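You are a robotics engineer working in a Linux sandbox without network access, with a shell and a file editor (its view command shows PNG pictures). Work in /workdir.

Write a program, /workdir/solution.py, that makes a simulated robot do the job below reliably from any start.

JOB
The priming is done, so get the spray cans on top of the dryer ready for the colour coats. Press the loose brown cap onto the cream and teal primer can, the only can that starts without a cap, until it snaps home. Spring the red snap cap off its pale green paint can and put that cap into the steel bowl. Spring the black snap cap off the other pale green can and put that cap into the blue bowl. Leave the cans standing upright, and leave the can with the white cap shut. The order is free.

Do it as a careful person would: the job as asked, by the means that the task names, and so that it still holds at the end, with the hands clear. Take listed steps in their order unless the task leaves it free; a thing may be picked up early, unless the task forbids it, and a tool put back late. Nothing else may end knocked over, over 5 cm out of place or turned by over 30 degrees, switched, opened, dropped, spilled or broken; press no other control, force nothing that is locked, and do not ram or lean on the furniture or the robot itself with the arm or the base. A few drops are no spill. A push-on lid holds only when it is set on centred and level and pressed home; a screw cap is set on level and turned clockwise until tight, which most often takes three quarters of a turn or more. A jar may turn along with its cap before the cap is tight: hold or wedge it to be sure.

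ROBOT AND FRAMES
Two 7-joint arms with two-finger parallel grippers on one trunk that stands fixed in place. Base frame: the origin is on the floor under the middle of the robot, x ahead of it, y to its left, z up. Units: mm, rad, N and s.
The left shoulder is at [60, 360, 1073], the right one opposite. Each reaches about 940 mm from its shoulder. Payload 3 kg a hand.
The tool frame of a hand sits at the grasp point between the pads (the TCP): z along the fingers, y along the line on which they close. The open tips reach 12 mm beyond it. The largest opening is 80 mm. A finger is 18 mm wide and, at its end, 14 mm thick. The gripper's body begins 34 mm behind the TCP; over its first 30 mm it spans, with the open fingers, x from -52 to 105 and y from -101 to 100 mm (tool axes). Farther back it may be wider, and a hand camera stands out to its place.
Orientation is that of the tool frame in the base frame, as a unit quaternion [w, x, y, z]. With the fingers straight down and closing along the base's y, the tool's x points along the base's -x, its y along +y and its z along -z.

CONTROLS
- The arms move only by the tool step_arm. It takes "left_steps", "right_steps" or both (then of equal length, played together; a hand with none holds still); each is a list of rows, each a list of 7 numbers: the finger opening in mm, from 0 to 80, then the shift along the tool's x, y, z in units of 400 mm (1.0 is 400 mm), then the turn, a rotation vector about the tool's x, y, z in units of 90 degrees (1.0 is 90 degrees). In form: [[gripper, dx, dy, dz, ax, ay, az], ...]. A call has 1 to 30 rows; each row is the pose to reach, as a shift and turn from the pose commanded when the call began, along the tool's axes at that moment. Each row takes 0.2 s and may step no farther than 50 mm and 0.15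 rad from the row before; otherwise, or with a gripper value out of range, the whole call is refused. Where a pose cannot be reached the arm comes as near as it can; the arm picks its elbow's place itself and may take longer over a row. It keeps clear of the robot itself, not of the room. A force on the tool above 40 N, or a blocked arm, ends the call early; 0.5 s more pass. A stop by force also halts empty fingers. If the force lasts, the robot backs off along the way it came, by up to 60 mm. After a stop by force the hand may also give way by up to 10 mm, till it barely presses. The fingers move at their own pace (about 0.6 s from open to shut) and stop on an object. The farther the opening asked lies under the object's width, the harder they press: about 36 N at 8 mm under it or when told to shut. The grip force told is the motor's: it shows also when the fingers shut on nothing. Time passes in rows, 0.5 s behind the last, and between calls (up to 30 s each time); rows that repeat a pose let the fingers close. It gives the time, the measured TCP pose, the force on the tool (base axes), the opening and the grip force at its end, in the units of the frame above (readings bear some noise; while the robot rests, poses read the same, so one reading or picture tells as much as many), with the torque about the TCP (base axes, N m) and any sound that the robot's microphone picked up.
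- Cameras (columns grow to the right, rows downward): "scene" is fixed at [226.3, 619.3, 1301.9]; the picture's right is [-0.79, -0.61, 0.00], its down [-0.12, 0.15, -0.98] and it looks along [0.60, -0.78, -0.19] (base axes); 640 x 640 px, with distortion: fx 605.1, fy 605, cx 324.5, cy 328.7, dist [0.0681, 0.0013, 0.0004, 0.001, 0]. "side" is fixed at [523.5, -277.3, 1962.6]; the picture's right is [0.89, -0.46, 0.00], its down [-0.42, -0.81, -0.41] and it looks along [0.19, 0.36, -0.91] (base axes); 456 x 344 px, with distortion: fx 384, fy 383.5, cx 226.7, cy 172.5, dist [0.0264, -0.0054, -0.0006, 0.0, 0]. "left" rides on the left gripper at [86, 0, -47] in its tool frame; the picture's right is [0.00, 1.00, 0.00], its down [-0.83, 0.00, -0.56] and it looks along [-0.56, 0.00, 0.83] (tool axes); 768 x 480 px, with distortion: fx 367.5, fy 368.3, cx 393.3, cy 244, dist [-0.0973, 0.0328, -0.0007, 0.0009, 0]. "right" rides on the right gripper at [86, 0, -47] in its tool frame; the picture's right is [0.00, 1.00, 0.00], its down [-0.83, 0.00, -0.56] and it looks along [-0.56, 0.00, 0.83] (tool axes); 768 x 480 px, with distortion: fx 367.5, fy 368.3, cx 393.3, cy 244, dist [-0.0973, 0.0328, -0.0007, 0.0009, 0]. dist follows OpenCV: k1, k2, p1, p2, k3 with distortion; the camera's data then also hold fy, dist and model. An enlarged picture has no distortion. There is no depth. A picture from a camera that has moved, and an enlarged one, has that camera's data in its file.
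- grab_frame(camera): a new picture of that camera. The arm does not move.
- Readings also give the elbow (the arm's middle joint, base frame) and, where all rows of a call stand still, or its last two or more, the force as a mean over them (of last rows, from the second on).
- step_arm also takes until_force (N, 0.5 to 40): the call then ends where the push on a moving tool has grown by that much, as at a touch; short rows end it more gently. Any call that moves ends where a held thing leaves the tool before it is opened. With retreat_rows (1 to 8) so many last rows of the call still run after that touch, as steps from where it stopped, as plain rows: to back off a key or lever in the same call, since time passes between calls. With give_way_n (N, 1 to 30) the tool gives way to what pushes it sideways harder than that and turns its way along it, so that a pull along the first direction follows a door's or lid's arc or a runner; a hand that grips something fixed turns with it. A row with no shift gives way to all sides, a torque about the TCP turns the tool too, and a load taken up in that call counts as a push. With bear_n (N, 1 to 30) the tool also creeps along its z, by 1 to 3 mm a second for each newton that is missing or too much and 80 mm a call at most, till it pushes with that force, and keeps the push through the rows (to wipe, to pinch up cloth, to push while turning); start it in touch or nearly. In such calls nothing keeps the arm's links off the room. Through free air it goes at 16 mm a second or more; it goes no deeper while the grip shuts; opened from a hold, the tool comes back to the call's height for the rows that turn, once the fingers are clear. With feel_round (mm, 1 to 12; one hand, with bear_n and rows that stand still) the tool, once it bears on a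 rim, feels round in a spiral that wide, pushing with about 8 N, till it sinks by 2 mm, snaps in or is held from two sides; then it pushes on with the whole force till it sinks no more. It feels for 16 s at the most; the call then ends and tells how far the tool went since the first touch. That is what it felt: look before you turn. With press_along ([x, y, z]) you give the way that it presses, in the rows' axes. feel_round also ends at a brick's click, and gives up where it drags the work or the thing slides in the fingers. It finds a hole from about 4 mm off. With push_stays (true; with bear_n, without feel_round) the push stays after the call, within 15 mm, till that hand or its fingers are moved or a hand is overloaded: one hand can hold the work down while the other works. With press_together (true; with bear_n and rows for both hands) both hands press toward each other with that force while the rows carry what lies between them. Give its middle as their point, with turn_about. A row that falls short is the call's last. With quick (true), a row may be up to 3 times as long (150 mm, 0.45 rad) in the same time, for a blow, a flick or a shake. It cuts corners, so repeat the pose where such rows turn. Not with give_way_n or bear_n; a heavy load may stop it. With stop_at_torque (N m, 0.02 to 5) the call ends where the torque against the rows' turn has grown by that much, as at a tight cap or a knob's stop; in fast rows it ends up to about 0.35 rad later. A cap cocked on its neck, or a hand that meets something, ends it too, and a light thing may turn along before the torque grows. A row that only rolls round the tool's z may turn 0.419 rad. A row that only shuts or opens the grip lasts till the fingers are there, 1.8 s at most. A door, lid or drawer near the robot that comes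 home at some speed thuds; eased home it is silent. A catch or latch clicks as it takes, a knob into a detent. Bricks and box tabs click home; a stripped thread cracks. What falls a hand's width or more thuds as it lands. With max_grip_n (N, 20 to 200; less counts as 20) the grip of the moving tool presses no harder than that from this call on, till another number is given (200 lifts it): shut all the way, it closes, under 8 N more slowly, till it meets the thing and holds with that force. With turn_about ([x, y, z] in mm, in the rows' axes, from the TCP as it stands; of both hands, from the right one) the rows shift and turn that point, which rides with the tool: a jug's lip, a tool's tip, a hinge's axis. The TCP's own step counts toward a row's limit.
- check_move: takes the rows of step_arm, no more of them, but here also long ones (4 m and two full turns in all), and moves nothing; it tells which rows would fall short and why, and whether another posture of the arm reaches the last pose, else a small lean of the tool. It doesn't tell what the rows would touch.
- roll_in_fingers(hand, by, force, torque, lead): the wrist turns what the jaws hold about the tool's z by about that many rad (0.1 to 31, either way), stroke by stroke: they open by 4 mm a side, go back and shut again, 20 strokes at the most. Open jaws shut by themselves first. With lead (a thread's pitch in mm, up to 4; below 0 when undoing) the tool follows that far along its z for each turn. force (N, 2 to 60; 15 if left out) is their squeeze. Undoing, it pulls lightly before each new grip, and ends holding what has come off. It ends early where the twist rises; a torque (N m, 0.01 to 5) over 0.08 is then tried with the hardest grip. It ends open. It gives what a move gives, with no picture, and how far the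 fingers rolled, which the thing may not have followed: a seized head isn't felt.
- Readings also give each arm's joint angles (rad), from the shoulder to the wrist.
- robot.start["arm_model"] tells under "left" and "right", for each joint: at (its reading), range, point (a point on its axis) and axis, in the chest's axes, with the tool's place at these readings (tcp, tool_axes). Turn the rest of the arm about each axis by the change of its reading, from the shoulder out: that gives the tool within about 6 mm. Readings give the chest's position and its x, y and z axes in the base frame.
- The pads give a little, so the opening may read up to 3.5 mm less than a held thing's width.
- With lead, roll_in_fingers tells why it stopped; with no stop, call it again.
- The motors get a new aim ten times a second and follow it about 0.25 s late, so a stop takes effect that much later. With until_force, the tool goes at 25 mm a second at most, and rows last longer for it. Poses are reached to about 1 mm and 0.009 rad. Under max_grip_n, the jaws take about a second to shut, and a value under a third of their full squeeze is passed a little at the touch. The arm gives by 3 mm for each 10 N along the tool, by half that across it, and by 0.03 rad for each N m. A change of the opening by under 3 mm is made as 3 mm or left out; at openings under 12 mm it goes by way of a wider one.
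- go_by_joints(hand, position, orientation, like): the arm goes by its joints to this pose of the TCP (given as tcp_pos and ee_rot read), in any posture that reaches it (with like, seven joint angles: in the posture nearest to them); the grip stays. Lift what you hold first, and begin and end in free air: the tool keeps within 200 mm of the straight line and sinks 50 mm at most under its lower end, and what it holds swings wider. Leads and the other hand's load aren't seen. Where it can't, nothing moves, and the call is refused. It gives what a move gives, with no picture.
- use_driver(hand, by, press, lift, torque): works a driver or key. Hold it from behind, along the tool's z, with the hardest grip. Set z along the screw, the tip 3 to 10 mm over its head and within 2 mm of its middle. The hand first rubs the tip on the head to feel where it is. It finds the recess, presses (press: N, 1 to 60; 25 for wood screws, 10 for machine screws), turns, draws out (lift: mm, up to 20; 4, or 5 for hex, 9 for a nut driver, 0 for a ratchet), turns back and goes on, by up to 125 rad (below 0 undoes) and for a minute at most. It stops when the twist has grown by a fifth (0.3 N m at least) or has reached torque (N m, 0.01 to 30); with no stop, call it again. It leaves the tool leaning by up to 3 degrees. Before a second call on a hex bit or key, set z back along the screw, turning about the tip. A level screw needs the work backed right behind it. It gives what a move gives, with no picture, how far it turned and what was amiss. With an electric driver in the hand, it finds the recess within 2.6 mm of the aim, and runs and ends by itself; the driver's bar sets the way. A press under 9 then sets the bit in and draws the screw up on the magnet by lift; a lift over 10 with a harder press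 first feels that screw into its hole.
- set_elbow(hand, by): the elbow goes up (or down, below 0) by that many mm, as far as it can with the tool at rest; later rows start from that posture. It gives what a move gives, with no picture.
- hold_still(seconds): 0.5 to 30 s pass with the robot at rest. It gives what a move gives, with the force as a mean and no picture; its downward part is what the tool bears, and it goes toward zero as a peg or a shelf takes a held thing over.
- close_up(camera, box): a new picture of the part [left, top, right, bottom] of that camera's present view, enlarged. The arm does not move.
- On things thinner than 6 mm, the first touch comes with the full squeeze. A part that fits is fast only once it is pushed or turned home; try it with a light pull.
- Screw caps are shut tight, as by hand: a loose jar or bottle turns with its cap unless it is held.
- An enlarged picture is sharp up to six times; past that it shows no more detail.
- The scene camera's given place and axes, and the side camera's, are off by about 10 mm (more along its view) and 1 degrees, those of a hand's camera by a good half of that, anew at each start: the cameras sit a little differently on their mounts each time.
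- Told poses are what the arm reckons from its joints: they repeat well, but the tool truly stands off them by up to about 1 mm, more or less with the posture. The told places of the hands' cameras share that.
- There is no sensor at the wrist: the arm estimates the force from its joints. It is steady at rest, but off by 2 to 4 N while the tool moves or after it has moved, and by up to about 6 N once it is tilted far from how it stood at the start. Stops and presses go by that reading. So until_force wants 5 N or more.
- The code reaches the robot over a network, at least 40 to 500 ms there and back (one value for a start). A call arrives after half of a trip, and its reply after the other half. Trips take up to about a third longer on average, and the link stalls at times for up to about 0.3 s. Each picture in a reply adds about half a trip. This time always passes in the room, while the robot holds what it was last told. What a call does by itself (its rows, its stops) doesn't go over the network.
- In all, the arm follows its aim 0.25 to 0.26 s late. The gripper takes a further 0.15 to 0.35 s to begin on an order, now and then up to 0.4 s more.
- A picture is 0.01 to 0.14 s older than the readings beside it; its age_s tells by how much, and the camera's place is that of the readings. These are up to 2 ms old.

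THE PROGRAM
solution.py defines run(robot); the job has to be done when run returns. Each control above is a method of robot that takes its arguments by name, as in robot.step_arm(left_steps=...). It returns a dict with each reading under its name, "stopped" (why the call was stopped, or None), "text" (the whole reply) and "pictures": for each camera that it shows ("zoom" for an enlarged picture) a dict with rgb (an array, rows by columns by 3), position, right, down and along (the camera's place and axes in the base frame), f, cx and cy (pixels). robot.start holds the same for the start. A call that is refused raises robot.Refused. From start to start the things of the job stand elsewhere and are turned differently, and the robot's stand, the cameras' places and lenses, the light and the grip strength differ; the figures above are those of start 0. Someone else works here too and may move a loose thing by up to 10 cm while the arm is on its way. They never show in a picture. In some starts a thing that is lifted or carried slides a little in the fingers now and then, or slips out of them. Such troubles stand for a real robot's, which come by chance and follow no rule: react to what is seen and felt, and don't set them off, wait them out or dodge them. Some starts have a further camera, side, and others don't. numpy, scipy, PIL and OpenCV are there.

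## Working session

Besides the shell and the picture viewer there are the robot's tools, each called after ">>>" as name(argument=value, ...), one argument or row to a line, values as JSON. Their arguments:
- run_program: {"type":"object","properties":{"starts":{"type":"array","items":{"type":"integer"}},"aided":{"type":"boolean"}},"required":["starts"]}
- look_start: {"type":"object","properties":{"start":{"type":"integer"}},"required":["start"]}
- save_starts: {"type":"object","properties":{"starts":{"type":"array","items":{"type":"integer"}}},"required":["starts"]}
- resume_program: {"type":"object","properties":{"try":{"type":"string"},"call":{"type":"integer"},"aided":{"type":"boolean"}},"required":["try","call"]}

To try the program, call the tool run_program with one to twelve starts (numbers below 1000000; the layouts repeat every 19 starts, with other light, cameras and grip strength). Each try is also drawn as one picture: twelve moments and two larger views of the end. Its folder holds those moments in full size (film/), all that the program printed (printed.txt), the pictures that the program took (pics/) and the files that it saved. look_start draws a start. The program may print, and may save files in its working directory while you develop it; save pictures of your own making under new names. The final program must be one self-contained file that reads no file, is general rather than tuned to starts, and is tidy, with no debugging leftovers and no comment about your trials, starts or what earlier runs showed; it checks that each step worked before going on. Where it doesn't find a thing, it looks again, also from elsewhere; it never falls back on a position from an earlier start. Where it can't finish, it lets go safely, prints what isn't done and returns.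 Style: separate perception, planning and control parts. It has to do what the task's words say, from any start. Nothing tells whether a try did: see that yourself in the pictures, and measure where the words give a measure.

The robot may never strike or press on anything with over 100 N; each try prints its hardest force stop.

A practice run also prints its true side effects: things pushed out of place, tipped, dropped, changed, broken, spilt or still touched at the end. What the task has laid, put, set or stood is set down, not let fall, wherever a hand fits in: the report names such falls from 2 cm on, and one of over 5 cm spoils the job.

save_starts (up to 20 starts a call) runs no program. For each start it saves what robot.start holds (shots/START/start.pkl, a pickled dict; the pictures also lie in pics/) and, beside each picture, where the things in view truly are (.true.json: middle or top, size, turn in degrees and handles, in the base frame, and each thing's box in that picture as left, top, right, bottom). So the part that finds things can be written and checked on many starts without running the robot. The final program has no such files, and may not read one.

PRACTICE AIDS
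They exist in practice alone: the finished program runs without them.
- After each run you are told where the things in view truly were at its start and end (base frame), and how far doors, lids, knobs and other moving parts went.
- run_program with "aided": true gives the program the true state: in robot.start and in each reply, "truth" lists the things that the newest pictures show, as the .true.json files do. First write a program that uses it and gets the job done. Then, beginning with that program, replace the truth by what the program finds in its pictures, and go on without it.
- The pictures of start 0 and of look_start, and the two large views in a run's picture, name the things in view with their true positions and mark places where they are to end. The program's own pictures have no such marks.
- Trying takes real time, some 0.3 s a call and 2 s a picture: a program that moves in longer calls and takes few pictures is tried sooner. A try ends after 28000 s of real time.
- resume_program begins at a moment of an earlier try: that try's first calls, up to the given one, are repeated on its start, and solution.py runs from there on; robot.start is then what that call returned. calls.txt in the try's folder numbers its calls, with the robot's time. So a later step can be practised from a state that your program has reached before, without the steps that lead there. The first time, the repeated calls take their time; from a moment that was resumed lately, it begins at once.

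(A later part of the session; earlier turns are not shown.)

```bash
cd /workdir; ls; ls dev dev/src; cat dev/src/a_head.py; cat dev/src/d_ctrl.py
```

```text
dev
pics
runs
shots
solution.py
start0
dev:
cam.py
feas.py
kin.py
m_left.png
m_right.png
m_scene.png
m_side.png
mont.py
o.png
off.py
src
summ.py
t1.py
xjob.py
xlib.py

dev/src:
a_head.py
c_plan.py
d_ctrl.py
"""Caps the primer can, springs the caps off the two paint cans and puts them into their bowls.

Parts: what is known of the things, geometry, perception, planning, control, and the job itself.
Lengths are in mm and angles in rad, in the robot's base frame unless said otherwise.
"""
from dataclasses import dataclass, field

import cv2
import numpy as np
from scipy.optimize import least_squares
from scipy.spatial.transform import Rotation

# ======================================================================================
# The things and the room
# ======================================================================================

TOP = 910.0                                    # height of the dryer's top
CAN_RADIUS, CAP_RADIUS, CAP_HEIGHT = 33.0, 32.5, 48.0
BOWL_RADIUS, BOWL_FOOT, BOWL_FLOOR = 85.0, 62.0, 5.0
SHOULDER = {"primer": 150.0, "red": 182.0, "black": 150.0, "white": 157.0}  # where a cap's rim sits
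BOWL_HEIGHT = {"steel": 51.0, "blue": 56.0}
BOWL_FOR = {"red": "steel", "black": "blue"}

# Boxes (x from, to, y from, to, z from, to) in the dryer's frame, which has its origin under the
# front right corner of the top.
DRYER_DEPTH, DRYER_WIDTH = 610.0, 655.0
FURNITURE = np.array([
    (0, 900, 0, 655, 0, TOP),                  # dryer
    (610, 900, 0, 655, 0, 1060),               # its console
    (100, 900, -600, -20, 0, 2500),            # side wall
    (150, 300, -30, 5, 1280, 1420),            # hygrometer on that wall
    (450, 900, -30, 770, 1480, 2500),          # wall cabinet
    (-60, 900, 680, 1400, 0, 970),             # washer
    (70, 900, 810, 1400, 0, 1270),             # bottles on the washer, front
    (320, 900, 668, 1400, 0, 1260),            # bottles on the washer, back
    (160, 370, 690, 970, 0, 1065),             # heap of cloth on the washer
    (220, 330, 610, 700, 930, 985),            # its corner that hangs over the dryer
], float)
FLAT_AREA = (135.0, 560.0, 60.0, 590.0)        # where a can may be stood, in the dryer's frame


class Trouble(Exception):
    """A step could not be done or did not work."""


@dataclass
class Dryer:
    """Where the dryer stands: the front right corner of its top, and its turn."""
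    corner: np.ndarray
    yaw: float

    def to_own(self, points):
        return (points - [*self.corner, 0.0]) @ rot_z(self.yaw)

    def to_base(self, points):
        return points @ rot_z(self.yaw).T + [*self.corner, 0.0]


@dataclass
class World:
    """What is believed about the things on the dryer."""
    dryer: Dryer
    cans: dict = field(default_factory=dict)       # name -> xy
    bowls: dict = field(default_factory=dict)      # name -> xy
    caps: dict = field(default_factory=dict)       # name of its can -> xy of a cap that lies loose
    capped: set = field(default_factory=lambda: {"red", "black", "white"})

    def without(self, *cans, cap=None):
        return World(self.dryer, {n: p for n, p in self.cans.items() if n not in cans}, self.bowls,
                     {n: p for n, p in self.caps.items() if n != cap}, self.capped)


# ======================================================================================
# Geometry
# ======================================================================================

UP = np.array([0.0, 0.0, 1.0])


def _matrices(angle, entries):
    angle = np.asarray(angle, float)
    cells = entries(np.cos(angle), np.sin(angle), np.ones_like(angle), np.zeros_like(angle))
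    return np.stack(cells, -1).reshape(angle.shape + (3, 3))


def rot_x(angle):
    return _matrices(angle, lambda c, s, one, nil: [one, nil, nil, nil, c, -s, nil, s, c])


def rot_y(angle):
    return _matrices(angle, lambda c, s, one, nil: [c, nil, s, nil, one, nil, -s, nil, c])


def rot_z(angle):
    return _matrices(angle, lambda c, s, one, nil: [c, -s, nil, s, c, nil, nil, nil, one])


def turn(rotations, vectors):
    return np.einsum("...ij,...j->...i", rotations, vectors)


def wrap(angle, low=-np.pi):
    return (angle - low) % (2 * np.pi) + low


def heading(angle):
    return np.stack([np.cos(angle), np.sin(angle), np.zeros_like(angle)], -1)


def above(xy, height):
    """The point that high over the dryer's top."""
    return np.array([xy[0], xy[1], TOP + height])


def tool_axes(yaw, tilt):
    """Fingers down and the camera towards yaw; then the fingers swung towards yaw by tilt."""
    return rot_z(yaw) @ rot_y(-np.asarray(tilt)) @ np.diag([1.0, -1.0, -1.0])


def norm(vectors):
    return np.sqrt(np.einsum("...i,...i->...", vectors, vectors))


# ======================================================================================
# Control
# ======================================================================================

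OPEN, SHUT = 80.0, 0.0


class Hand:
    """Moves one arm and keeps its newest readings."""

    def __init__(self, rig, name):
        self.rig, self.name = rig, name
        self.arm = Arm(name, rig.robot.start)
        self.opening = OPEN
        self.load = NO_LOAD

    def reading(self, what):
        return np.array(self.rig.reply[f"{self.name}_{what}"], float)

    @property
    def place(self):
        return self.reading("tcp_pos")

    @property
    def axes(self):
        return Rotation.from_quat(np.roll(self.reading("ee_rot"), -1)).as_matrix()

    @property
    def posture(self):
        return self.reading("joint angles")

    @property
    def width(self):
        return float(self.reading("gripper_width"))

    def balls(self):
        return self.arm.balls(self.posture, self.load)

    def shift(self, by, step=20.0, axes=None, rest=0, **options):
        """Shifts the tool in a straight line, step mm a row; tells why it was stopped, if it was."""
        now = self.axes
        along = now.T @ np.asarray(by, float)
        about = np.zeros(3) if axes is None else Rotation.from_matrix(now.T @ axes).as_rotvec()
        count = int(np.clip(np.ceil(max(norm(along) / step, norm(about) / 0.1)), 1, 30 - rest))
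        shares = [*(np.arange(1, count + 1) / count), *[1.0] * rest]
        rows = [[self.opening, *(along * share / 400).tolist(), *(about * share / (np.pi / 2)).tolist()]
                for share in shares]
        return self.rig.call("step_arm", **{f"{self.name}_steps": rows}, **options)["stopped"]

    def grip(self, opening, **options):
        self.opening = opening
        self.shift(np.zeros(3), rest=5, **options)

    def swing(self, goal):
        """Goes to a posture along the straight line in joint space, in pieces that keep the tool near their chord."""
        places = self.arm.pose(np.linspace(self.posture, goal, 13))[0]
        bulge = norm(places - np.linspace(places[0], places[-1], 13)).max()
        if bulge > 120 or places[:, 2].min() < places[[0, -1], 2].min() - 30:
            self.swing((self.posture + goal) / 2)
            return self.swing(goal)
        place, axes = self.arm.pose(goal)
        reply = self.rig.call("go_by_joints", hand=self.name, position=place.tolist(), like=goal.tolist(),
                              orientation=np.roll(Rotation.from_matrix(axes).as_quat(), 1).tolist())
        if reply["stopped"] or abs(self.posture - goal).max() > 0.25:
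            raise Trouble(f"the {self.name} arm did not get to its posture ({reply['stopped']})")


class Rig:
    """The robot: its two hands and its newest reply."""

    def __init__(self, robot):
        self.robot, self.reply = robot, robot.start
        self.hands = {name: Hand(self, name) for name in ("left", "right")}

    def other(self, hand):
        return self.hands["left" if hand.name == "right" else "right"]

    def call(self, control, **arguments):
        try:
            reply = getattr(self.robot, control)(**arguments)
        except self.robot.Refused as refusal:
            raise Trouble(f"{control} was refused: {refusal}") from None
        if "left_tcp_pos" in reply:
            self.reply = reply
        return reply
```

```bash
cd /workdir; cat dev/src/c_plan.py
```

```text
# ======================================================================================
# Planning
# ======================================================================================

def ball_row(first, last, radius, count):
    return [(*point, radius) for point in np.linspace(first, last, count)]


# The right arm as balls (x, y, z, radius) in the frames of its links; the left is its mirror image.
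LINK_BALLS = {
    "upper arm": ball_row((0, 0, 60), (0, 0, 230), 57, 4) + [(35, 35, 275, 55)]
    + ball_row((82.5, -56, 316), (82.5, 56, 316), 56, 3),
    "elbow": [(-45, -35, 40, 55), (-82.5, 0, 85, 57)],
    "forearm": [(0, 0, -260, 57), (0, 0, -215, 57), (0, 40, -185, 42), (0, 62, -152, 38), (0, 85, -120, 34),
                (0, 90, -85, 34), (0, 88, -50, 38), (0, 80, 0, 52), (0, 35, 0, 48)],
    "wrist": [(0, -8, 0, 50), (-45, 0, 5, 46)] + ball_row((-88, 0, -42), (-88, 0, 70), 46, 5),
    "hand": ball_row((0, -82, -54), (0, 82, -54), 21, 9) + ball_row((0, -75, -82), (0, 75, -82), 28, 7)
    + [(0, -92, -44, 11), (0, 92, -44, 11), (0, 70, -115, 20), (-14, -68, -130, 25), (14, -68, -130, 25)]
    + [(94, 0, -65, 23), (68, 0, -80, 12), (40, 0, -92, 12)]
    + [(-38, y, z, 18) for y in (-14, 14) for z in (-55, -72)]
    + [(0, side * y, z, 11) for side in (-1, 1) for y, z in ((47, 3), (48, -10), (56, -25))],
}
NO_LOAD = np.zeros((0, 4))


class Arm:
    """Kinematics and shape of one arm. Joint vectors may come in stacks."""
    UPPER, FORE, OFFSET, WRIST, HAND = 316.0, 384.0, 82.5, 88.0, 207.0

    def __init__(self, name, start):
        model = start["arm_model"][name]
        self.name = name
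        self.side = float(np.sign(model["axis"][0][2]))
        self.shoulder = np.array(start["chest position"]) + model["point"][0]
        self.limits = np.array(model["range"])
        self.links = {link: np.array(balls, float) * [1, self.side, 1, 1] for link, balls in LINK_BALLS.items()}
        self.link_of = np.concatenate([[link] * len(balls) for link, balls in LINK_BALLS.items()])

    def bearing(self, xy):
        return np.arctan2(xy[1] - self.shoulder[1], xy[0] - self.shoulder[0])

    def chain(self, q):
        """The links' axes after each joint, and the places of elbow, wrist and tool."""
        axes = [rot_z(self.side * q[..., 0])]
        for joint in range(1, 7):
            axes.append(axes[-1] @ (rot_y(q[..., joint]) if joint % 2 else rot_z(self.side * q[..., joint])))
        elbow = self.shoulder + axes[2] @ [self.OFFSET, 0, self.UPPER]
        wrist = elbow + axes[3] @ [-self.OFFSET, 0, self.FORE]
        return axes, elbow, wrist, wrist + axes[5] @ [-self.WRIST, 0, self.HAND]

    def pose(self, q):
        axes, _, _, tool = self.chain(q)
        return tool, axes[6]

    def balls(self, q, load=NO_LOAD):
        """Middles and radii of the balls that wrap the arm and, last, what its hand holds."""
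        axes, elbow, wrist, tool = self.chain(q)
        frames = [(self.shoulder, axes[2]), (elbow, axes[3]), (wrist, axes[4]), (wrist, axes[5]),
                  (tool, axes[6]), (tool, axes[6])]
        shapes = [*self.links.values(), load]
        middles = [origin[..., None, :] + shape[:, :3] @ np.swapaxes(rotation, -1, -2)
                   for (origin, rotation), shape in zip(frames, shapes)]
        return np.concatenate(middles, -2), np.concatenate([shape[:, 3] for shape in shapes])

    def joint_room(self, q):
        """How far the joints are from their stops and the elbow from lying straight."""
        room = np.minimum(q - self.limits[:, 0], self.limits[:, 1] - q).min(-1)
        return np.minimum(room, q[..., 3] - 0.5)

    def inverse(self, tool, axes, roll):
        """The postures that reach the poses with these angles of the last joint, and whose pose each is."""
        wrist_axes = axes @ rot_z(-self.side * roll)
        reach = tool - wrist_axes @ [-self.WRIST, 0, self.HAND] - self.shoulder
        upper, fore = np.hypot(self.OFFSET, self.UPPER), np.hypot(self.OFFSET, self.FORE)
        bend = (norm(reach) ** 2 - upper ** 2 - fore ** 2) / (2 * upper * fore)
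        index = np.flatnonzero(abs(bend) < 1)
        wrist_axes, reach, roll = wrist_axes[index], reach[index], roll[index]
        elbow = np.arctan(self.OFFSET / self.UPPER) + np.arctan(self.OFFSET / self.FORE) + np.arccos(bend[index])
        in_fore = rot_y(-elbow) @ [self.OFFSET, 0, self.UPPER] + [-self.OFFSET, 0, self.FORE]
        in_wrist = turn(np.swapaxes(wrist_axes, -1, -2), reach)
        cosine = in_fore[:, 2] / np.hypot(in_wrist[:, 0], in_wrist[:, 2])
        postures = []
        for branch in (1, -1):
            pitch = wrap(np.arctan2(-in_wrist[:, 0], in_wrist[:, 2]) + branch * np.arccos(cosine.clip(-1, 1)), -1.8)
            pitched = turn(rot_y(pitch), in_wrist)
            twist = wrap(np.arctan2(0, in_fore[:, 0]) - np.arctan2(pitched[:, 1], pitched[:, 0]))
            m = wrist_axes @ rot_y(-pitch) @ rot_z(-twist) @ rot_y(-elbow)
            for lean in (1, -1):
                postures.append(np.stack([
                    self.side * np.arctan2(lean * m[:, 1, 2], lean * m[:, 0, 2]),
                    lean * np.arccos(m[:, 2, 2].clip(-1, 1)),
                    self.side * np.arctan2(lean * m[:, 2, 1], -lean * m[:, 2, 0]),
                    elbow, self.side * twist, pitch, roll], -1))
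        q = np.vstack(postures)
        good = np.tile(abs(cosine) < 1, 4) & (self.joint_room(q) > 0.08) & (abs(q[:, [0, 2]]).max(1) < 1.9)
        return q[good], np.tile(index, 4)[good]

    def slide(self, q, shift):
        """The postures passed, with the least joint motion, while the tool shifts without turning."""
        start, start_axes = self.pose(q)
        count = int(np.ceil(np.max(norm(shift)) / 18.0)) or 1
        passed = []
        for step in range(1, count + 1):
            for _ in range(2):
                axes, elbow, wrist, tool = self.chain(q)
                spins = np.stack([a[..., 1] if j % 2 else self.side * a[..., 2] for j, a in enumerate(axes)], -2)
                levers = np.stack([tool - self.shoulder] * 3 + [tool - elbow] + [tool - wrist] * 2 + [0 * tool], -2)
                jacobian = np.concatenate([np.cross(spins, levers) / 1000, spins], -1)
                skew = np.cross(np.swapaxes(axes[6], -1, -2), np.swapaxes(start_axes, -1, -2)).sum(-2) / 2
                miss = np.concatenate([(start + shift * step / count - tool) / 1000, skew], -1)
                gram = np.swapaxes(jacobian, -1, -2) @ jacobian + 1e-5 * np.eye(6)
                q = q + (jacobian @ np.linalg.solve(gram, miss[..., None]))[..., 0].clip(-0.3, 0.3)
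            passed.append(q)
        return np.stack(passed, -2)


def can_cylinders(name, capped):
    """A can as upright cylinders (radius, height)."""
    shoulder = SHOULDER[name]
    if capped:
        return [(CAN_RADIUS, shoulder + CAP_HEIGHT)]
    return [(CAN_RADIUS, shoulder + 6), (25.0, shoulder + 24), (14.0, shoulder + 45)]


def cylinder_distance(points, xy, radius, height):
    out, over = norm(points[..., :2] - xy) - radius, points[..., 2] - TOP - height
    return np.hypot(out.clip(0), over.clip(0)) + np.maximum(out, over).clip(None, 0)


def bowl_distance(points, xy, height):
    wall = np.array([BOWL_RADIUS - BOWL_FOOT, height])
    section = np.stack([norm(points[..., :2] - xy) - BOWL_FOOT, points[..., 2] - TOP], -1)
    return norm(section - (section @ wall / (wall @ wall)).clip(0, 1)[..., None] * wall)


def world_gap(world, middles, radii, furniture=FURNITURE):
    """The least gap between the balls and the room. Bowls are low and steady and may be passed closer."""
    own = world.dryer.to_own(middles).astype(np.float32)
    distance = np.full(own.shape[:-1], 1e3)
    for box in furniture.astype(np.float32):
        out = np.maximum(box[0::2] - own, own - box[1::2])
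        distance = np.minimum(distance, norm(out.clip(0)) + out.max(-1).clip(None, 0))
    for name, xy in world.cans.items():
        for radius, height in can_cylinders(name, name in world.capped):
            distance = np.minimum(distance, cylinder_distance(middles, xy, radius, height))
    for xy in world.caps.values():
        distance = np.minimum(distance, cylinder_distance(middles, xy, CAP_RADIUS, CAP_HEIGHT))
    for name, xy in world.bowls.items():
        distance = np.minimum(distance, bowl_distance(middles, xy, BOWL_HEIGHT[name]) + 8)
    return (distance - radii).min(-1)


def balls_gap(middles, radii, other_middles, other_radii):
    """The least gap between two sets of balls."""
    a, b = middles.astype(np.float32), other_middles.astype(np.float32)
    squares = (a * a).sum(-1)[..., None] + (b * b).sum(-1)[..., None, :] - 2 * a @ np.swapaxes(b, -1, -2)
    return (np.sqrt(squares.clip(0)) - radii.astype(np.float32)[:, None] - other_radii.astype(np.float32)).min((-1, -2))


class Space:
    """The room that one arm has: the world, the other arm's balls, and what it holds itself."""
    ARM_TO_ARM = 8.0

    def __init__(self, arm, world, other=None, load=NO_LOAD):
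        self.arm, self.world, self.other, self.load = arm, world, other, load

    def gap(self, q):
        middles, radii = self.arm.balls(q, self.load)
        link = np.concatenate([self.arm.link_of, ["hand"] * len(self.load)])
        hand, inner = link == "hand", np.isin(link, ("upper arm", "elbow", "forearm"))
        outer = hand | (link == "wrist")
        gaps = [world_gap(self.world, middles, radii),
                balls_gap(middles[..., hand, :], radii[hand], middles[..., inner, :], radii[inner]) + 20,
                (middles[..., 0] - radii - np.where(outer, 110, -250)).min(-1)]
        if self.other is not None:
            gaps.append(balls_gap(middles, radii, *self.other) - self.ARM_TO_ARM)
        return np.min(gaps, 0)

    def line_is_free(self, a, b, margin):
        ends = self.arm.balls(np.linspace(a, b, 5))[0]
        length = norm(np.diff(ends, axis=0)).max(-1).sum()
        return self.gap(np.linspace(a, b, int(length / 15) + 2)).min() >= margin

    def route(self, start, goal, rng):
        """Postures that lead from start to goal by free straight lines in joint space, or None."""
        ends = self.gap(np.array([start, goal])).min()
        for margin in (min(35.0, ends - 3), min(18.0, ends - 3)):
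            path = self._connect(start, goal, margin, rng)
            if path:
                return self._shorten(path, margin, rng)[1:]
        return None

    def _connect(self, start, goal, margin, rng):
        """Grows two random trees towards each other."""
        if self.line_is_free(start, goal, margin):
            return [start, goal]
        trees = [[[start]], [[goal]]]
        for attempt in range(1200):
            grown, other = trees[attempt % 2], trees[1 - attempt % 2]
            aim = start + rng.random() * (goal - start) + rng.normal(0, 0.3 + attempt / 800, 7)
            branch = min(grown, key=lambda b: norm(b[-1] - aim))
            node = branch[-1] + (aim - branch[-1]) * min(1.0, rng.uniform(0.15, 0.8) / norm(aim - branch[-1]))
            if self.arm.joint_room(node) < 0.1 or not self.line_is_free(branch[-1], node, margin):
                continue
            grown.append(branch + [node])
            facing = min(other, key=lambda b: norm(b[-1] - node))
            if self.line_is_free(node, facing[-1], margin):
                path = grown[-1] + facing[::-1]
                return path[::-1] if attempt % 2 else path
        return None

    def _shorten(self, path, margin, rng):
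        for _ in range(25):
            if len(path) < 3:
                break
            i = rng.integers(len(path) - 2)
            j = rng.integers(i + 2, len(path))
            middle = (path[i + 1] + (path[i] + path[j]) / 2) / 2
            if self.line_is_free(path[i], path[j], margin):
                path = path[:i + 1] + path[j:]
            elif self.line_is_free(path[i], middle, margin) and self.line_is_free(middle, path[j], margin):
                path = path[:i + 1] + [middle] + path[j:]
        return path


@dataclass
class Reach:
    """A working posture, and the straight way by which the tool comes to it."""
    arm: Arm
    way: np.ndarray            # postures from the working one back to the one where the way begins
    values: np.ndarray         # the pose's parameters in its family
    gap: float
    merit: float

    @property
    def posture(self):
        return self.way[0]

    @property
    def entry(self):
        return self.way[-1]

    def swept(self):
        middles, radii = self.arm.balls(self.way[::2])
        return middles.reshape(-1, 3), np.tile(radii, len(middles))


@dataclass
class Family:
    """Tool poses that would do for a step. poses(values) gives places, axes, the ways back, and merits."""
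    low: tuple
    high: tuple
    poses: object


EASY_POSTURE = np.array([0.2, 0.0, 0.1, 1.6, 0.0, 1.3, -0.8])
POSTURE_COST = np.array([1.0, 2.0, 1.0, 1.0, 1.0, 1.0, 0.3])


def find_reaches(space, family, rng, enough=30.0, count=40):
    """The best postures for a family of poses: random draws, narrowed down round by round."""
    arm = space.arm
    low, high = np.append(family.low, arm.limits[6, 0]), np.append(family.high, arm.limits[6, 1])

    def merit(q, gap, liking):
        cramped = (0.3 - arm.joint_room(q)).clip(0)
        return np.minimum(gap, enough) + liking - 35 * cramped - 0.7 * (q - EASY_POSTURE) ** 2 @ POSTURE_COST

    values = rng.uniform(low, high, (30000, len(low)))
    kept = []
    for spread in (0.08, 0.03, None):
        places, axes, backs, likings = family.poses(*values[:, :-1].T)
        q, index = arm.inverse(places, axes, values[:, -1])
        if not len(q):
            break
        drawn = rng.permutation(len(q))[:700]
        q, index = q[drawn], index[drawn]
        backs = np.broadcast_to(backs, places.shape)[index]
        likings = np.broadcast_to(likings, len(places))[index]
        gap = space.gap(q)
        best = np.argsort(-merit(q, gap, likings))[:count]
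        ways = np.concatenate([q[best, None], arm.slide(q[best], backs[best])], 1)
        gap = space.gap(ways).min(1)
        short = norm(arm.pose(ways[:, -1])[0] - places[index[best]] - backs[best]) > 1
        merits = merit(ways, gap[:, None], likings[best, None]).min(1)
        sound = np.flatnonzero(~short & (arm.joint_room(ways).min(1) > 0.06))
        kept += [Reach(arm, ways[k], values[index[best[k]]], gap[k], merits[k]) for k in sound]
        kept.sort(key=lambda reach: -reach.merit)
        if spread is None or not kept:
            break
        parents = np.array([reach.values for reach in kept[:count // 2]])
        values = parents[rng.integers(len(parents), size=3000)]
        values = (values + rng.normal(0, spread, values.shape) * (high - low)).clip(low, high)
    return kept


GRIP_DEPTH = 12.0              # the tool's point lies this far under the top of a cap that it grips
STEEPEST_GRIP = np.radians(35)
CAN_AHEAD = 3.0                # a can's axis lies this far beyond the tool's point in a side grip
OVER_CAP, BEFORE_CAN, OVER_BOWL = 70.0, 90.0, 75.0     # lengths of the straight ways in


def cap_grips(top, tilts=(-STEEPEST_GRIP, STEEPEST_GRIP)):
    """Grips from above on an upright cap whose top has its middle there."""
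    def poses(yaw, tilt):
        places = np.tile(top - GRIP_DEPTH * UP, (len(yaw), 1))
        return places, tool_axes(yaw, tilt), OVER_CAP * UP, -6 * abs(tilt - 0.2)
    return Family((-np.pi, tilts[0]), (np.pi, tilts[1]), poses)


def side_grips(arm, name, xy):
    """Level grips round a can's body, with the camera above or below."""
    def poses(yaw, dip, height, camera):
        below = camera < 0
        axes = tool_axes(yaw + np.pi * below, np.where(below, -1, 1) * (np.pi / 2 - dip))
        places = above(xy, 0) + height[:, None] * UP - CAN_AHEAD * heading(yaw)
        return places, axes, -BEFORE_CAN * heading(yaw), -20 * dip - 3.0 * below
    bearing = arm.bearing(xy)
    return Family((bearing - 1.8, 0.0, 65.0, -1.0), (bearing + 1.8, 0.1, SHOULDER[name] - 20, 1.0), poses)


def bowl_drops(xy, grip_tilt=None):
    """Poses that stand a held cap, level or nearly, on a bowl's floor."""
    def poses(yaw, tilt, x, y):
        held = np.clip(tilt, -0.55, 0.55) if grip_tilt is None else grip_tilt
        lean = tilt - held
        off = np.stack([x, y, 0 * x], -1)
        off *= np.minimum(1, 22 / norm(off))[:, None]
        height = BOWL_FLOOR + (CAP_HEIGHT - GRIP_DEPTH) * np.cos(lean) + CAP_RADIUS * abs(np.sin(lean))
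        places = (above(xy, 0) + off + height[:, None] * UP
                  - ((CAP_HEIGHT - GRIP_DEPTH) * np.sin(lean))[:, None] * heading(yaw))
        return places, tool_axes(yaw, tilt), OVER_BOWL * UP, -0.15 * norm(off) - 12 * abs(lean) - 4 * abs(tilt - 0.2)
    tilts = (-0.3, 0.9) if grip_tilt is None else (grip_tilt - 0.35, grip_tilt + 0.35)
    return Family((-np.pi, tilts[0], -22.0, -22.0), (np.pi, tilts[1], 22.0, 22.0), poses)


def cap_load(tilt):
    """Balls round a cap that was gripped from above at that tilt, in the tool's frame."""
    down = tool_axes(0.0, tilt).T @ -UP
    return np.array([(*(down * 12), 41.0)])


def pair_up(holds, pulls):
    """The hold and the pull that suit each other best, and the least gap that they leave."""
    best = None
    for hold in holds:
        balls = hold.arm.balls(hold.posture)
        for pull in pulls:
            between = balls_gap(*pull.arm.balls(pull.way[[0, -1]]), *balls).min() - Space.ARM_TO_ARM
            merit = hold.merit + pull.merit + 1.5 * min(between, 30.0)
            if best is None or merit > best[0]:
                best = merit, hold, pull, min(hold.gap, pull.gap, between)
    return best and best[1:]
```

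```bash
cd /workdir; cat dev/xjob.py; cat dev/off.py; cat dev/cam.py; diff <(cat dev/src/a_head.py dev/src/c_plan.py dev/src/d_ctrl.py dev/xjob.py) runs/004_start0/solution.py | tail -150
```

```text
np.set_printoptions(precision=2,suppress=True,linewidth=200)
TN={'primer':'primer can','red':'red paint can','black':'black paint can','steel':'dog food bowl','blue':'dog water bowl'}
class XJ:
    def __init__(s,robot,off=(0,0)):
        s.rig=Rig(robot); s.rng=np.random.default_rng(0); s.L=s.rig.hands['left']; s.R=s.rig.hands['right']
        s.truth={t['name']:t for t in robot.start['truth']}; g=lambda n:np.array(s.truth[n]['centre'][:2]); o=np.array(off,float)
        s.W=World(Dryer(o+[500,-370],0.),{**{n:g(TN[n]) for n in('primer','red','black')},'white':o+[990,200]},{n:g(TN[n]) for n in('steel','blue')},{'primer':o+[660,210]})
    def th(s,*names,cam='side'):
        r=s.rig.call('grab_frame',camera=cam); s.truth.update({t['name']:t for t in r['truth']})
        print('     ',[(n,s.truth[n]['centre'],s.truth[n]['tilt'],s.truth[n]['yaw']) for n in names if n in s.truth])
    def show(s,tag,*hs):
        r=s.rig.reply
        print(tag,r['t'],*[(h.name[0],r[h.name+'_tcp_pos'],'F',r[h.name+'_contact_force'],'w',r[h.name+'_gripper_width'],r[h.name+'_gripper_force']) for h in hs],r['stopped'] or '',[l for l in r['text'].split('\n') if not l.startswith(('left','right','chest','t:'))] or '')
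    def space(s,h,W=None,other=True): return Space(h.arm,W or s.W,s.rig.other(h).balls() if other else None,h.load)
    def go(s,h,q,W=None):
        path=s.space(h,W).route(h.posture,q,s.rng); print('route',len(path))
        for p in path: h.swing(p)
    def park(s,h):
        fam=Family((0,),(1,),lambda u:(np.tile([330,-330*h.arm.side,1350.],(len(u),1)),tool_axes(np.pi+0.4*h.arm.side+0*u,0*u),UP,0))
        s.go(h,find_reaches(s.space(h),fam,s.rng)[0].posture)
    def enter(s,h,r,off=(0,0,0),**kw):
        p,R=h.arm.pose(r.posture); return h.shift(p+off-h.place,axes=R,**kw)
import sys; sys.path.insert(0,'/workdir/dev')
import cam
from cam import load,truth,OFF
for f in ('a_head','b_see','c_plan','d_ctrl'):
    try: exec(compile(open(f'/workdir/dev/src/{f}.py').read(),f,'exec'))
    except FileNotFoundError: pass
np.set_printoptions(precision=2,suppress=True,linewidth=200)
TN={'primer':'primer can','red':'red paint can','black':'black paint can','steel':'dog food bowl','blue':'dog water bowl'}
def tworld(i):
    th=truth(i%19); g=lambda n:np.array(th[n]['centre'][:2]); o=np.array(OFF[i%19],float)
    return World(Dryer(o+[500,-370],0.),{**{n:g(TN[n]) for n in('primer','red','black')},'white':o+[990,200]},{n:g(TN[n]) for n in('steel','blue')},{'primer':o+[660,210]})
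ST=load(0); AL,AR=Arm('left',ST),Arm('right',ST)
import numpy as np,cv2,pickle,json,glob
def proj(p,P):
    P=np.asarray(P,float)-np.asarray(p['position'])
    z=P@np.asarray(p['along']); x=(P@np.asarray(p['right']))/z; y=(P@np.asarray(p['down']))/z
    k1,k2,p1,p2,k3=p.get('dist',[0]*5); r2=x*x+y*y; k=1+k1*r2+k2*r2*r2+k3*r2**3
    xd=x*k+2*p1*x*y+p2*(r2+2*x*x); yd=y*k+p1*(r2+2*y*y)+2*p2*x*y
    u=p['f']*xd+p['cx']; v=p.get('fy',p['f'])*yd+p['cy']
    bad=(z<=0)|(r2>3)
    return np.stack([np.where(bad,-1e4,u),np.where(bad,-1e4,v)],-1)
def ray(p,uv):
    K=np.array([[p['f'],0,p['cx']],[0,p.get('fy',p['f']),p['cy']],[0,0,1]])
    n=cv2.undistortPoints(np.array(uv,float).reshape(-1,1,2),K,np.array(p.get('dist',[0]*5),float)).reshape(-1,2)
    d=n[:,:1]*np.array(p['right'])+n[:,1:]*np.array(p['down'])+np.array(p['along'])
    return d/np.linalg.norm(d,axis=1,keepdims=True)
def onplane(p,uv,ax,val):
    d=ray(p,uv); o=np.array(p['position']); return o+d*((val-o[ax])/d[:,ax])[:,None]
def load(i): return pickle.load(open(f'/workdir/shots/{i}/start.pkl','rb'))
def truth(i):
    th={}
    for f in glob.glob(f'/workdir/shots/{i}/pics/*.true.json'):
        for t in json.load(open(f))['things']: th[t['name']]=t
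    return th
def ortho(p,ax,val,ar,br,s=1.0,off=(0,0,0),grid=True):
    a=np.arange(ar[0],ar[1],s*np.sign(ar[1]-ar[0])); b=np.arange(br[0],br[1],s*np.sign(br[1]-br[0]))
    A,B=np.meshgrid(a,b,indexing='ij'); V=np.full_like(A,val)
    P={2:(A,B,V),1:(B,V,A),0:(V,B,A)}[ax]
    uv=proj(p,np.stack(P,-1)+np.array(off)).astype(np.float32)
    im=cv2.remap(np.ascontiguousarray(p['rgb'][:,:,::-1]),uv[...,0],uv[...,1],cv2.INTER_LINEAR)
    if grid:
        for i,v in enumerate(a):
            if abs(v/100-round(v/100))*100<s/2-1e-6: im[i,::4]=(0,255,255); cv2.putText(im,str(int(round(v))),(0,i),0,0.4,(0,255,0))
        for i,v in enumerate(b):
            if abs(v/100-round(v/100))*100<s/2-1e-6: im[::4,i]=(0,255,255); cv2.putText(im,str(int(round(v))),(i,12),0,0.4,(0,255,0))
    return im
OFF={0:(0,0),1:(-150,0),2:(-150,-100),3:(0,0),4:(-50,50),5:(-50,0),6:(-100,0),7:(0,50),8:(-100,0),9:(-50,50),10:(-150,0),11:(0,-50),12:(-50,0),13:(-150,0),14:(-100,50),15:(-50,0),16:(-50,0),17:(-100,-50),18:(0,50)}
587a588,615
> def run(robot):
>     x=XJ(robot); W=x.W; L,R=x.L,x.R; rng=x.rng
>     x.park(L); x.park(R)
>     holds=find_reaches(x.space(L,W.without('red'),False),side_grips(L.arm,'red',W.cans['red']),rng)
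>     pulls=find_reaches(x.space(R,W.without('red'),False),cap_grips(above(W.cans['red'],230),(0.45,0.55)),rng)
>     hold,pull,gap=pair_up(holds[:40],pulls[:40]); print(hold.values,hold.posture,pull.values,pull.posture,gap)
>     x.go(L,hold.entry); x.th('red paint can',cam='left'); x.enter(L,hold); x.show('at',L); L.grip(SHUT); x.show('shut',L); x.th('red paint can',cam='left')
>     L.shift([0,0,5]); L.shift([-30,110,0]); L.shift([0,0,-5]); x.show('moved',L); x.th('red paint can')
>     W.cans['red']=W.cans['red']+[-30,110]
>     pull=find_reaches(x.space(R,W.without('red')),cap_grips(above(W.cans['red'],230),(0.45,0.55)),rng)[0]; print(pull.values,pull.gap)
>     x.go(R,pull.entry); x.th('red paint can',cam='right'); x.enter(R,pull); x.show('at',R); R.grip(SHUT); x.show('shut',R,L); x.th('red paint can cap',cam='right')
>     for i in range(7):
>         R.shift([0,0,3],rest=2); x.show('pull',R,L); x.th('red paint can','red paint can cap')
>     R.shift([0,0,55]); x.th('red paint can','red paint can cap',cam='right'); x.th(cam='left')
>     W.capped.discard('red'); R.load=cap_load(pull.values[1])
>     L.grip(OPEN); L.shift(-90*heading(hold.values[0])); x.th('red paint can',cam='left'); x.park(L)
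>     drop=find_reaches(Space(R.arm,W,L.balls()),bowl_drops(W.bowls['steel'],pull.values[1]),rng)[0]; print(drop.values,drop.gap,drop.posture)
>     x.go(R,drop.entry); x.th('red paint can cap',cam='right'); x.enter(R,drop,(0,0,12)); x.show('over',R)
>     R.shift([0,0,-25],step=3,until_force=7); x.show('down',R); x.th('red paint can cap',cam='right'); print(R.arm.pose(drop.posture)[0])
>     R.grip(OPEN); R.load=NO_LOAD; R.shift([0,0,75]); x.th('red paint can cap',cam='right'); x.park(R)
>     press=find_reaches(x.space(L,W.without('primer')),cap_grips(above(W.cans['primer'],198),(0.3,0.6)),rng)[0]; t=press.values[1]
>     pick=find_reaches(x.space(L,W.without(cap='primer')),cap_grips(above(W.caps['primer'],48),(t,t)),rng)[0]; print(press.values,press.gap,pick.values,pick.gap)
>     x.go(L,pick.entry); x.th('primer can cap',cam='left'); x.enter(L,pick); L.grip(SHUT); x.show('shut',L); x.th('primer can cap',cam='left'); L.shift([0,0,70]); x.show('lift',L); x.th('primer can cap',cam='left')
>     W.caps.clear(); L.load=cap_load(t)
>     x.go(L,press.entry); x.th('primer can cap','primer can',cam='left'); x.enter(L,press,(0,0,14)); x.show('over',L)
>     for i in range(9):
>         L.shift([0,0,-3],rest=2); x.show('press',L); x.th('primer can cap','primer can')
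>     L.grip(OPEN); x.show('open',L); L.shift([0,0,80]); x.th('primer can cap','primer can',cam='left')
```

View /workdir/start0/pics/000_left.png

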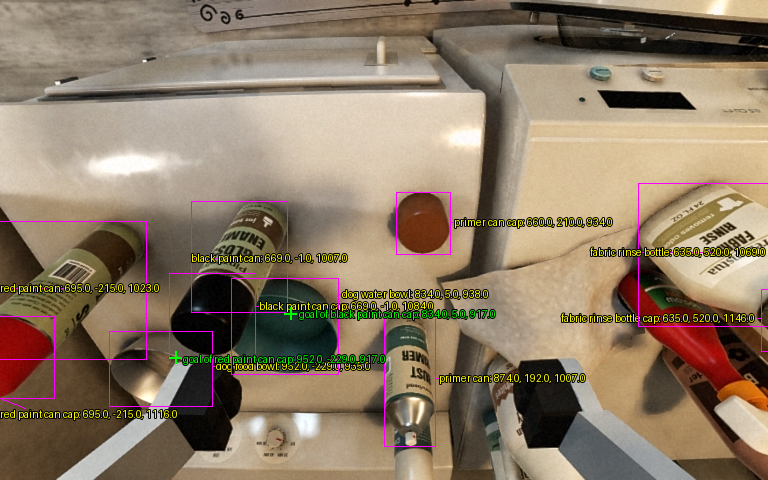

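View /workdir/start0/pics/000_right.png

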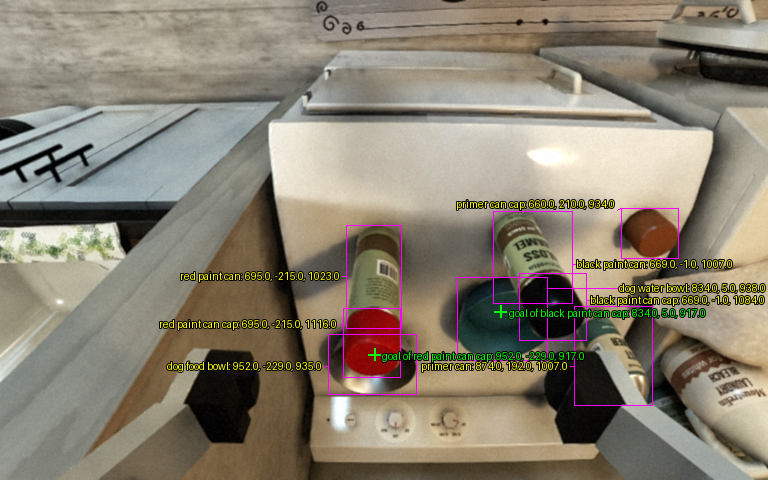

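View /workdir/start0/pics/000_scene.png

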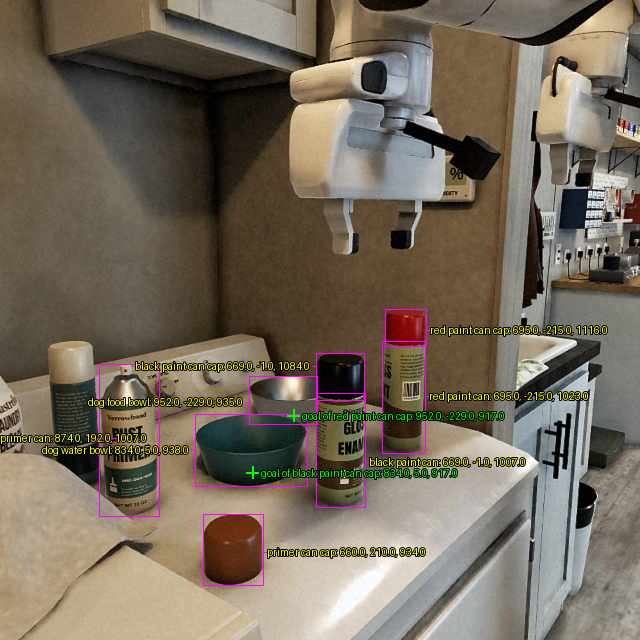

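```bash
cd /workdir; cat runs/004_start0/printed.txt | cut -c1-260 | head -70; ls runs/004_start0/pics | head -60
```

```text
route 1
route 1
[-0.06  0.01 87.4   0.18 -0.75] [ 1.06  0.91 -0.31  1.28 -1.9   0.83 -0.75] [-0.79  0.45 -1.79] [ 0.12  0.18  0.22  1.77 -0.51  1.05 -1.79] 19.31884
route 2
      [('red paint can', [695.0, -215.0, 1023.0], 0, 121.0)]
at 13.8 ('l', [691.9, -214.8, 996.4], 'F', [1.8, -0.2, -3.5], 'w', 80.1, 0.0)  
shut 16.4 ('l', [691.9, -214.5, 996.8], 'F', [0.8, -0.2, -3.4], 'w', 64.8, 36.7)  
      [('red paint can', [695.0, -214.0, 1023.0], 0, 121.0)]
moved 21.1 ('l', [662.3, -104.2, 1002.0], 'F', [-0.2, -2.3, 6.7], 'w', 64.6, 35.8)  
      [('red paint can', [669.0, -104.0, 1023.0], 0, 121.0)]
[2.58 0.45 0.97] 24.902915954589844
route 1
      [('red paint can', [669.0, -104.0, 1023.0], 0, 121.0)]
at 27.5 ('r', [664.4, -104.3, 1128.0], 'F', [0.6, 0.6, 0.2], 'w', 80.1, 0.1)  
shut 29.9 ('r', [664.8, -103.6, 1128.5], 'F', [2.7, 3.3, 1.0], 'w', 60.0, 35.8) ('l', [661.8, -104.6, 1002.1], 'F', [-0.8, -2.0, 6.9], 'w', 64.4, 35.1)  
      [('red paint can cap', [668.0, -105.0, 1117.0], 0, 121.0)]
pull 31.9 ('r', [664.8, -103.7, 1128.5], 'F', [1.2, 3.6, -4.5], 'w', 59.8, 35.2) ('l', [661.8, -104.7, 1002.1], 'F', [-0.2, -1.5, 7.4], 'w', 64.4, 35.2)  
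      [('red paint can', [668.0, -105.0, 1023.0], 0, 121.0), ('red paint can cap', [668.0, -106.0, 1117.0], 0, 122.0)]
pull 34.0 ('r', [665.6, -104.0, 1136.7], 'F', [-0.2, 0.4, -0.8], 'w', 59.8, 35.7) ('l', [662.5, -104.4, 1002.0], 'F', [3.3, -2.1, 5.8], 'w', 64.6, 35.8)  ['heard: pop']
      [('red paint can', [669.0, -105.0, 1023.0], 0, 122.0), ('red paint can cap', [668.0, -106.0, 1122.0], 1, 122.0)]
pull 36.0 ('r', [665.1, -104.4, 1136.6], 'F', [0.1, 0.0, -2.0], 'w', 59.8, 36.0) ('l', [662.6, -104.4, 1001.9], 'F', [1.0, -1.6, 6.8], 'w', 64.4, 35.6)  
      [('red paint can', [669.0, -105.0, 1023.0], 0, 122.0), ('red paint can cap', [668.0, -106.0, 1125.0], 1, 122.0)]
pull 38.0 ('r', [664.8, -104.6, 1139.9], 'F', [-0.2, 0.3, -1.9], 'w', 59.8, 35.8) ('l', [662.6, -104.4, 1001.9], 'F', [1.0, -1.6, 6.6], 'w', 64.4, 34.7)  
      [('red paint can', [669.0, -105.0, 1023.0], 0, 122.0), ('red paint can cap', [668.0, -106.0, 1128.0], 1, 122.0)]
pull 40.0 ('r', [665.1, -105.3, 1142.4], 'F', [-0.7, 0.9, -1.6], 'w', 59.8, 36.0) ('l', [662.6, -104.4, 1001.9], 'F', [1.0, -1.4, 6.7], 'w', 64.4, 35.3)  
      [('red paint can', [669.0, -105.0, 1023.0], 0, 122.0), ('red paint can cap', [668.0, -107.0, 1131.0], 0, 122.0)]
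pull 42.0 ('r', [665.4, -104.7, 1145.6], 'F', [-0.6, -0.3, -2.1], 'w', 59.8, 34.8) ('l', [662.6, -104.4, 1001.9], 'F', [0.9, -1.6, 6.7], 'w', 64.4, 35.9)  
      [('red paint can', [669.0, -105.0, 1023.0], 0, 122.0), ('red paint can cap', [668.0, -107.0, 1134.0], 0, 122.0)]
pull 43.9 ('r', [665.1, -104.8, 1148.6], 'F', [0.0, 0.0, -2.0], 'w', 59.8, 35.4) ('l', [662.6, -104.4, 1001.9], 'F', [1.0, -1.4, 6.7], 'w', 64.4, 35.5)  
      [('red paint can', [669.0, -105.0, 1023.0], 0, 122.0), ('red paint can cap', [668.0, -107.0, 1137.0], 0, 122.0)]
      [('red paint can', [669.0, -105.0, 1023.0], 0, 122.0), ('red paint can cap', [667.0, -107.0, 1191.0], 0, 122.0)]
      []
      [('red paint can', [669.0, -105.0, 1023.0], 0, 122.0)]
route 2
[-0.03  0.7  12.61 -1.53 -2.7 ] 16.782850670734277 [ 0.05  1.14  0.19  0.83 -0.49  0.52 -2.7 ]
route 2
Traceback (most recent call last):
  File "solution.py", line 605, in run
    x.go(R,drop.entry); x.th('red paint can cap',cam='right'); x.enter(R,drop,(0,0,12)); x.show('over',R)
    ~~~~^^^^^^^^^^^^^^
  File "solution.py", line 582, in go
    for p in path: h.swing(p)
                   ~~~~~~~^^^
  File "solution.py", line 540, in swing
    reply = self.rig.call("go_by_joints", hand=self.name, position=place.tolist(), like=goal.tolist(),
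  File "solution.py", line 560, in call
    raise Trouble(f"{control} was refused: {refusal}") from None
<run_path>.Trouble: go_by_joints was refused: it found no way there; nothing moved
000_left.json
000_left.png
000_right.json
000_right.png
000_scene.json
000_scene.png
000_side.json
000_side.png
007_left.json
007_left.png
011_left.json
011_left.png
016_side.json
016_side.png
019_right.json
019_right.png
022_right.json
022_right.png
025_side.json
025_side.png
027_side.json
027_side.png
030_side.json
030_side.png
032_side.json
032_side.png
034_side.json
034_side.png
037_side.json
037_side.png
039_side.json
039_side.png
041_right.json
041_right.png
042_left.json
042_left.png
046_left.json
046_left.png
```

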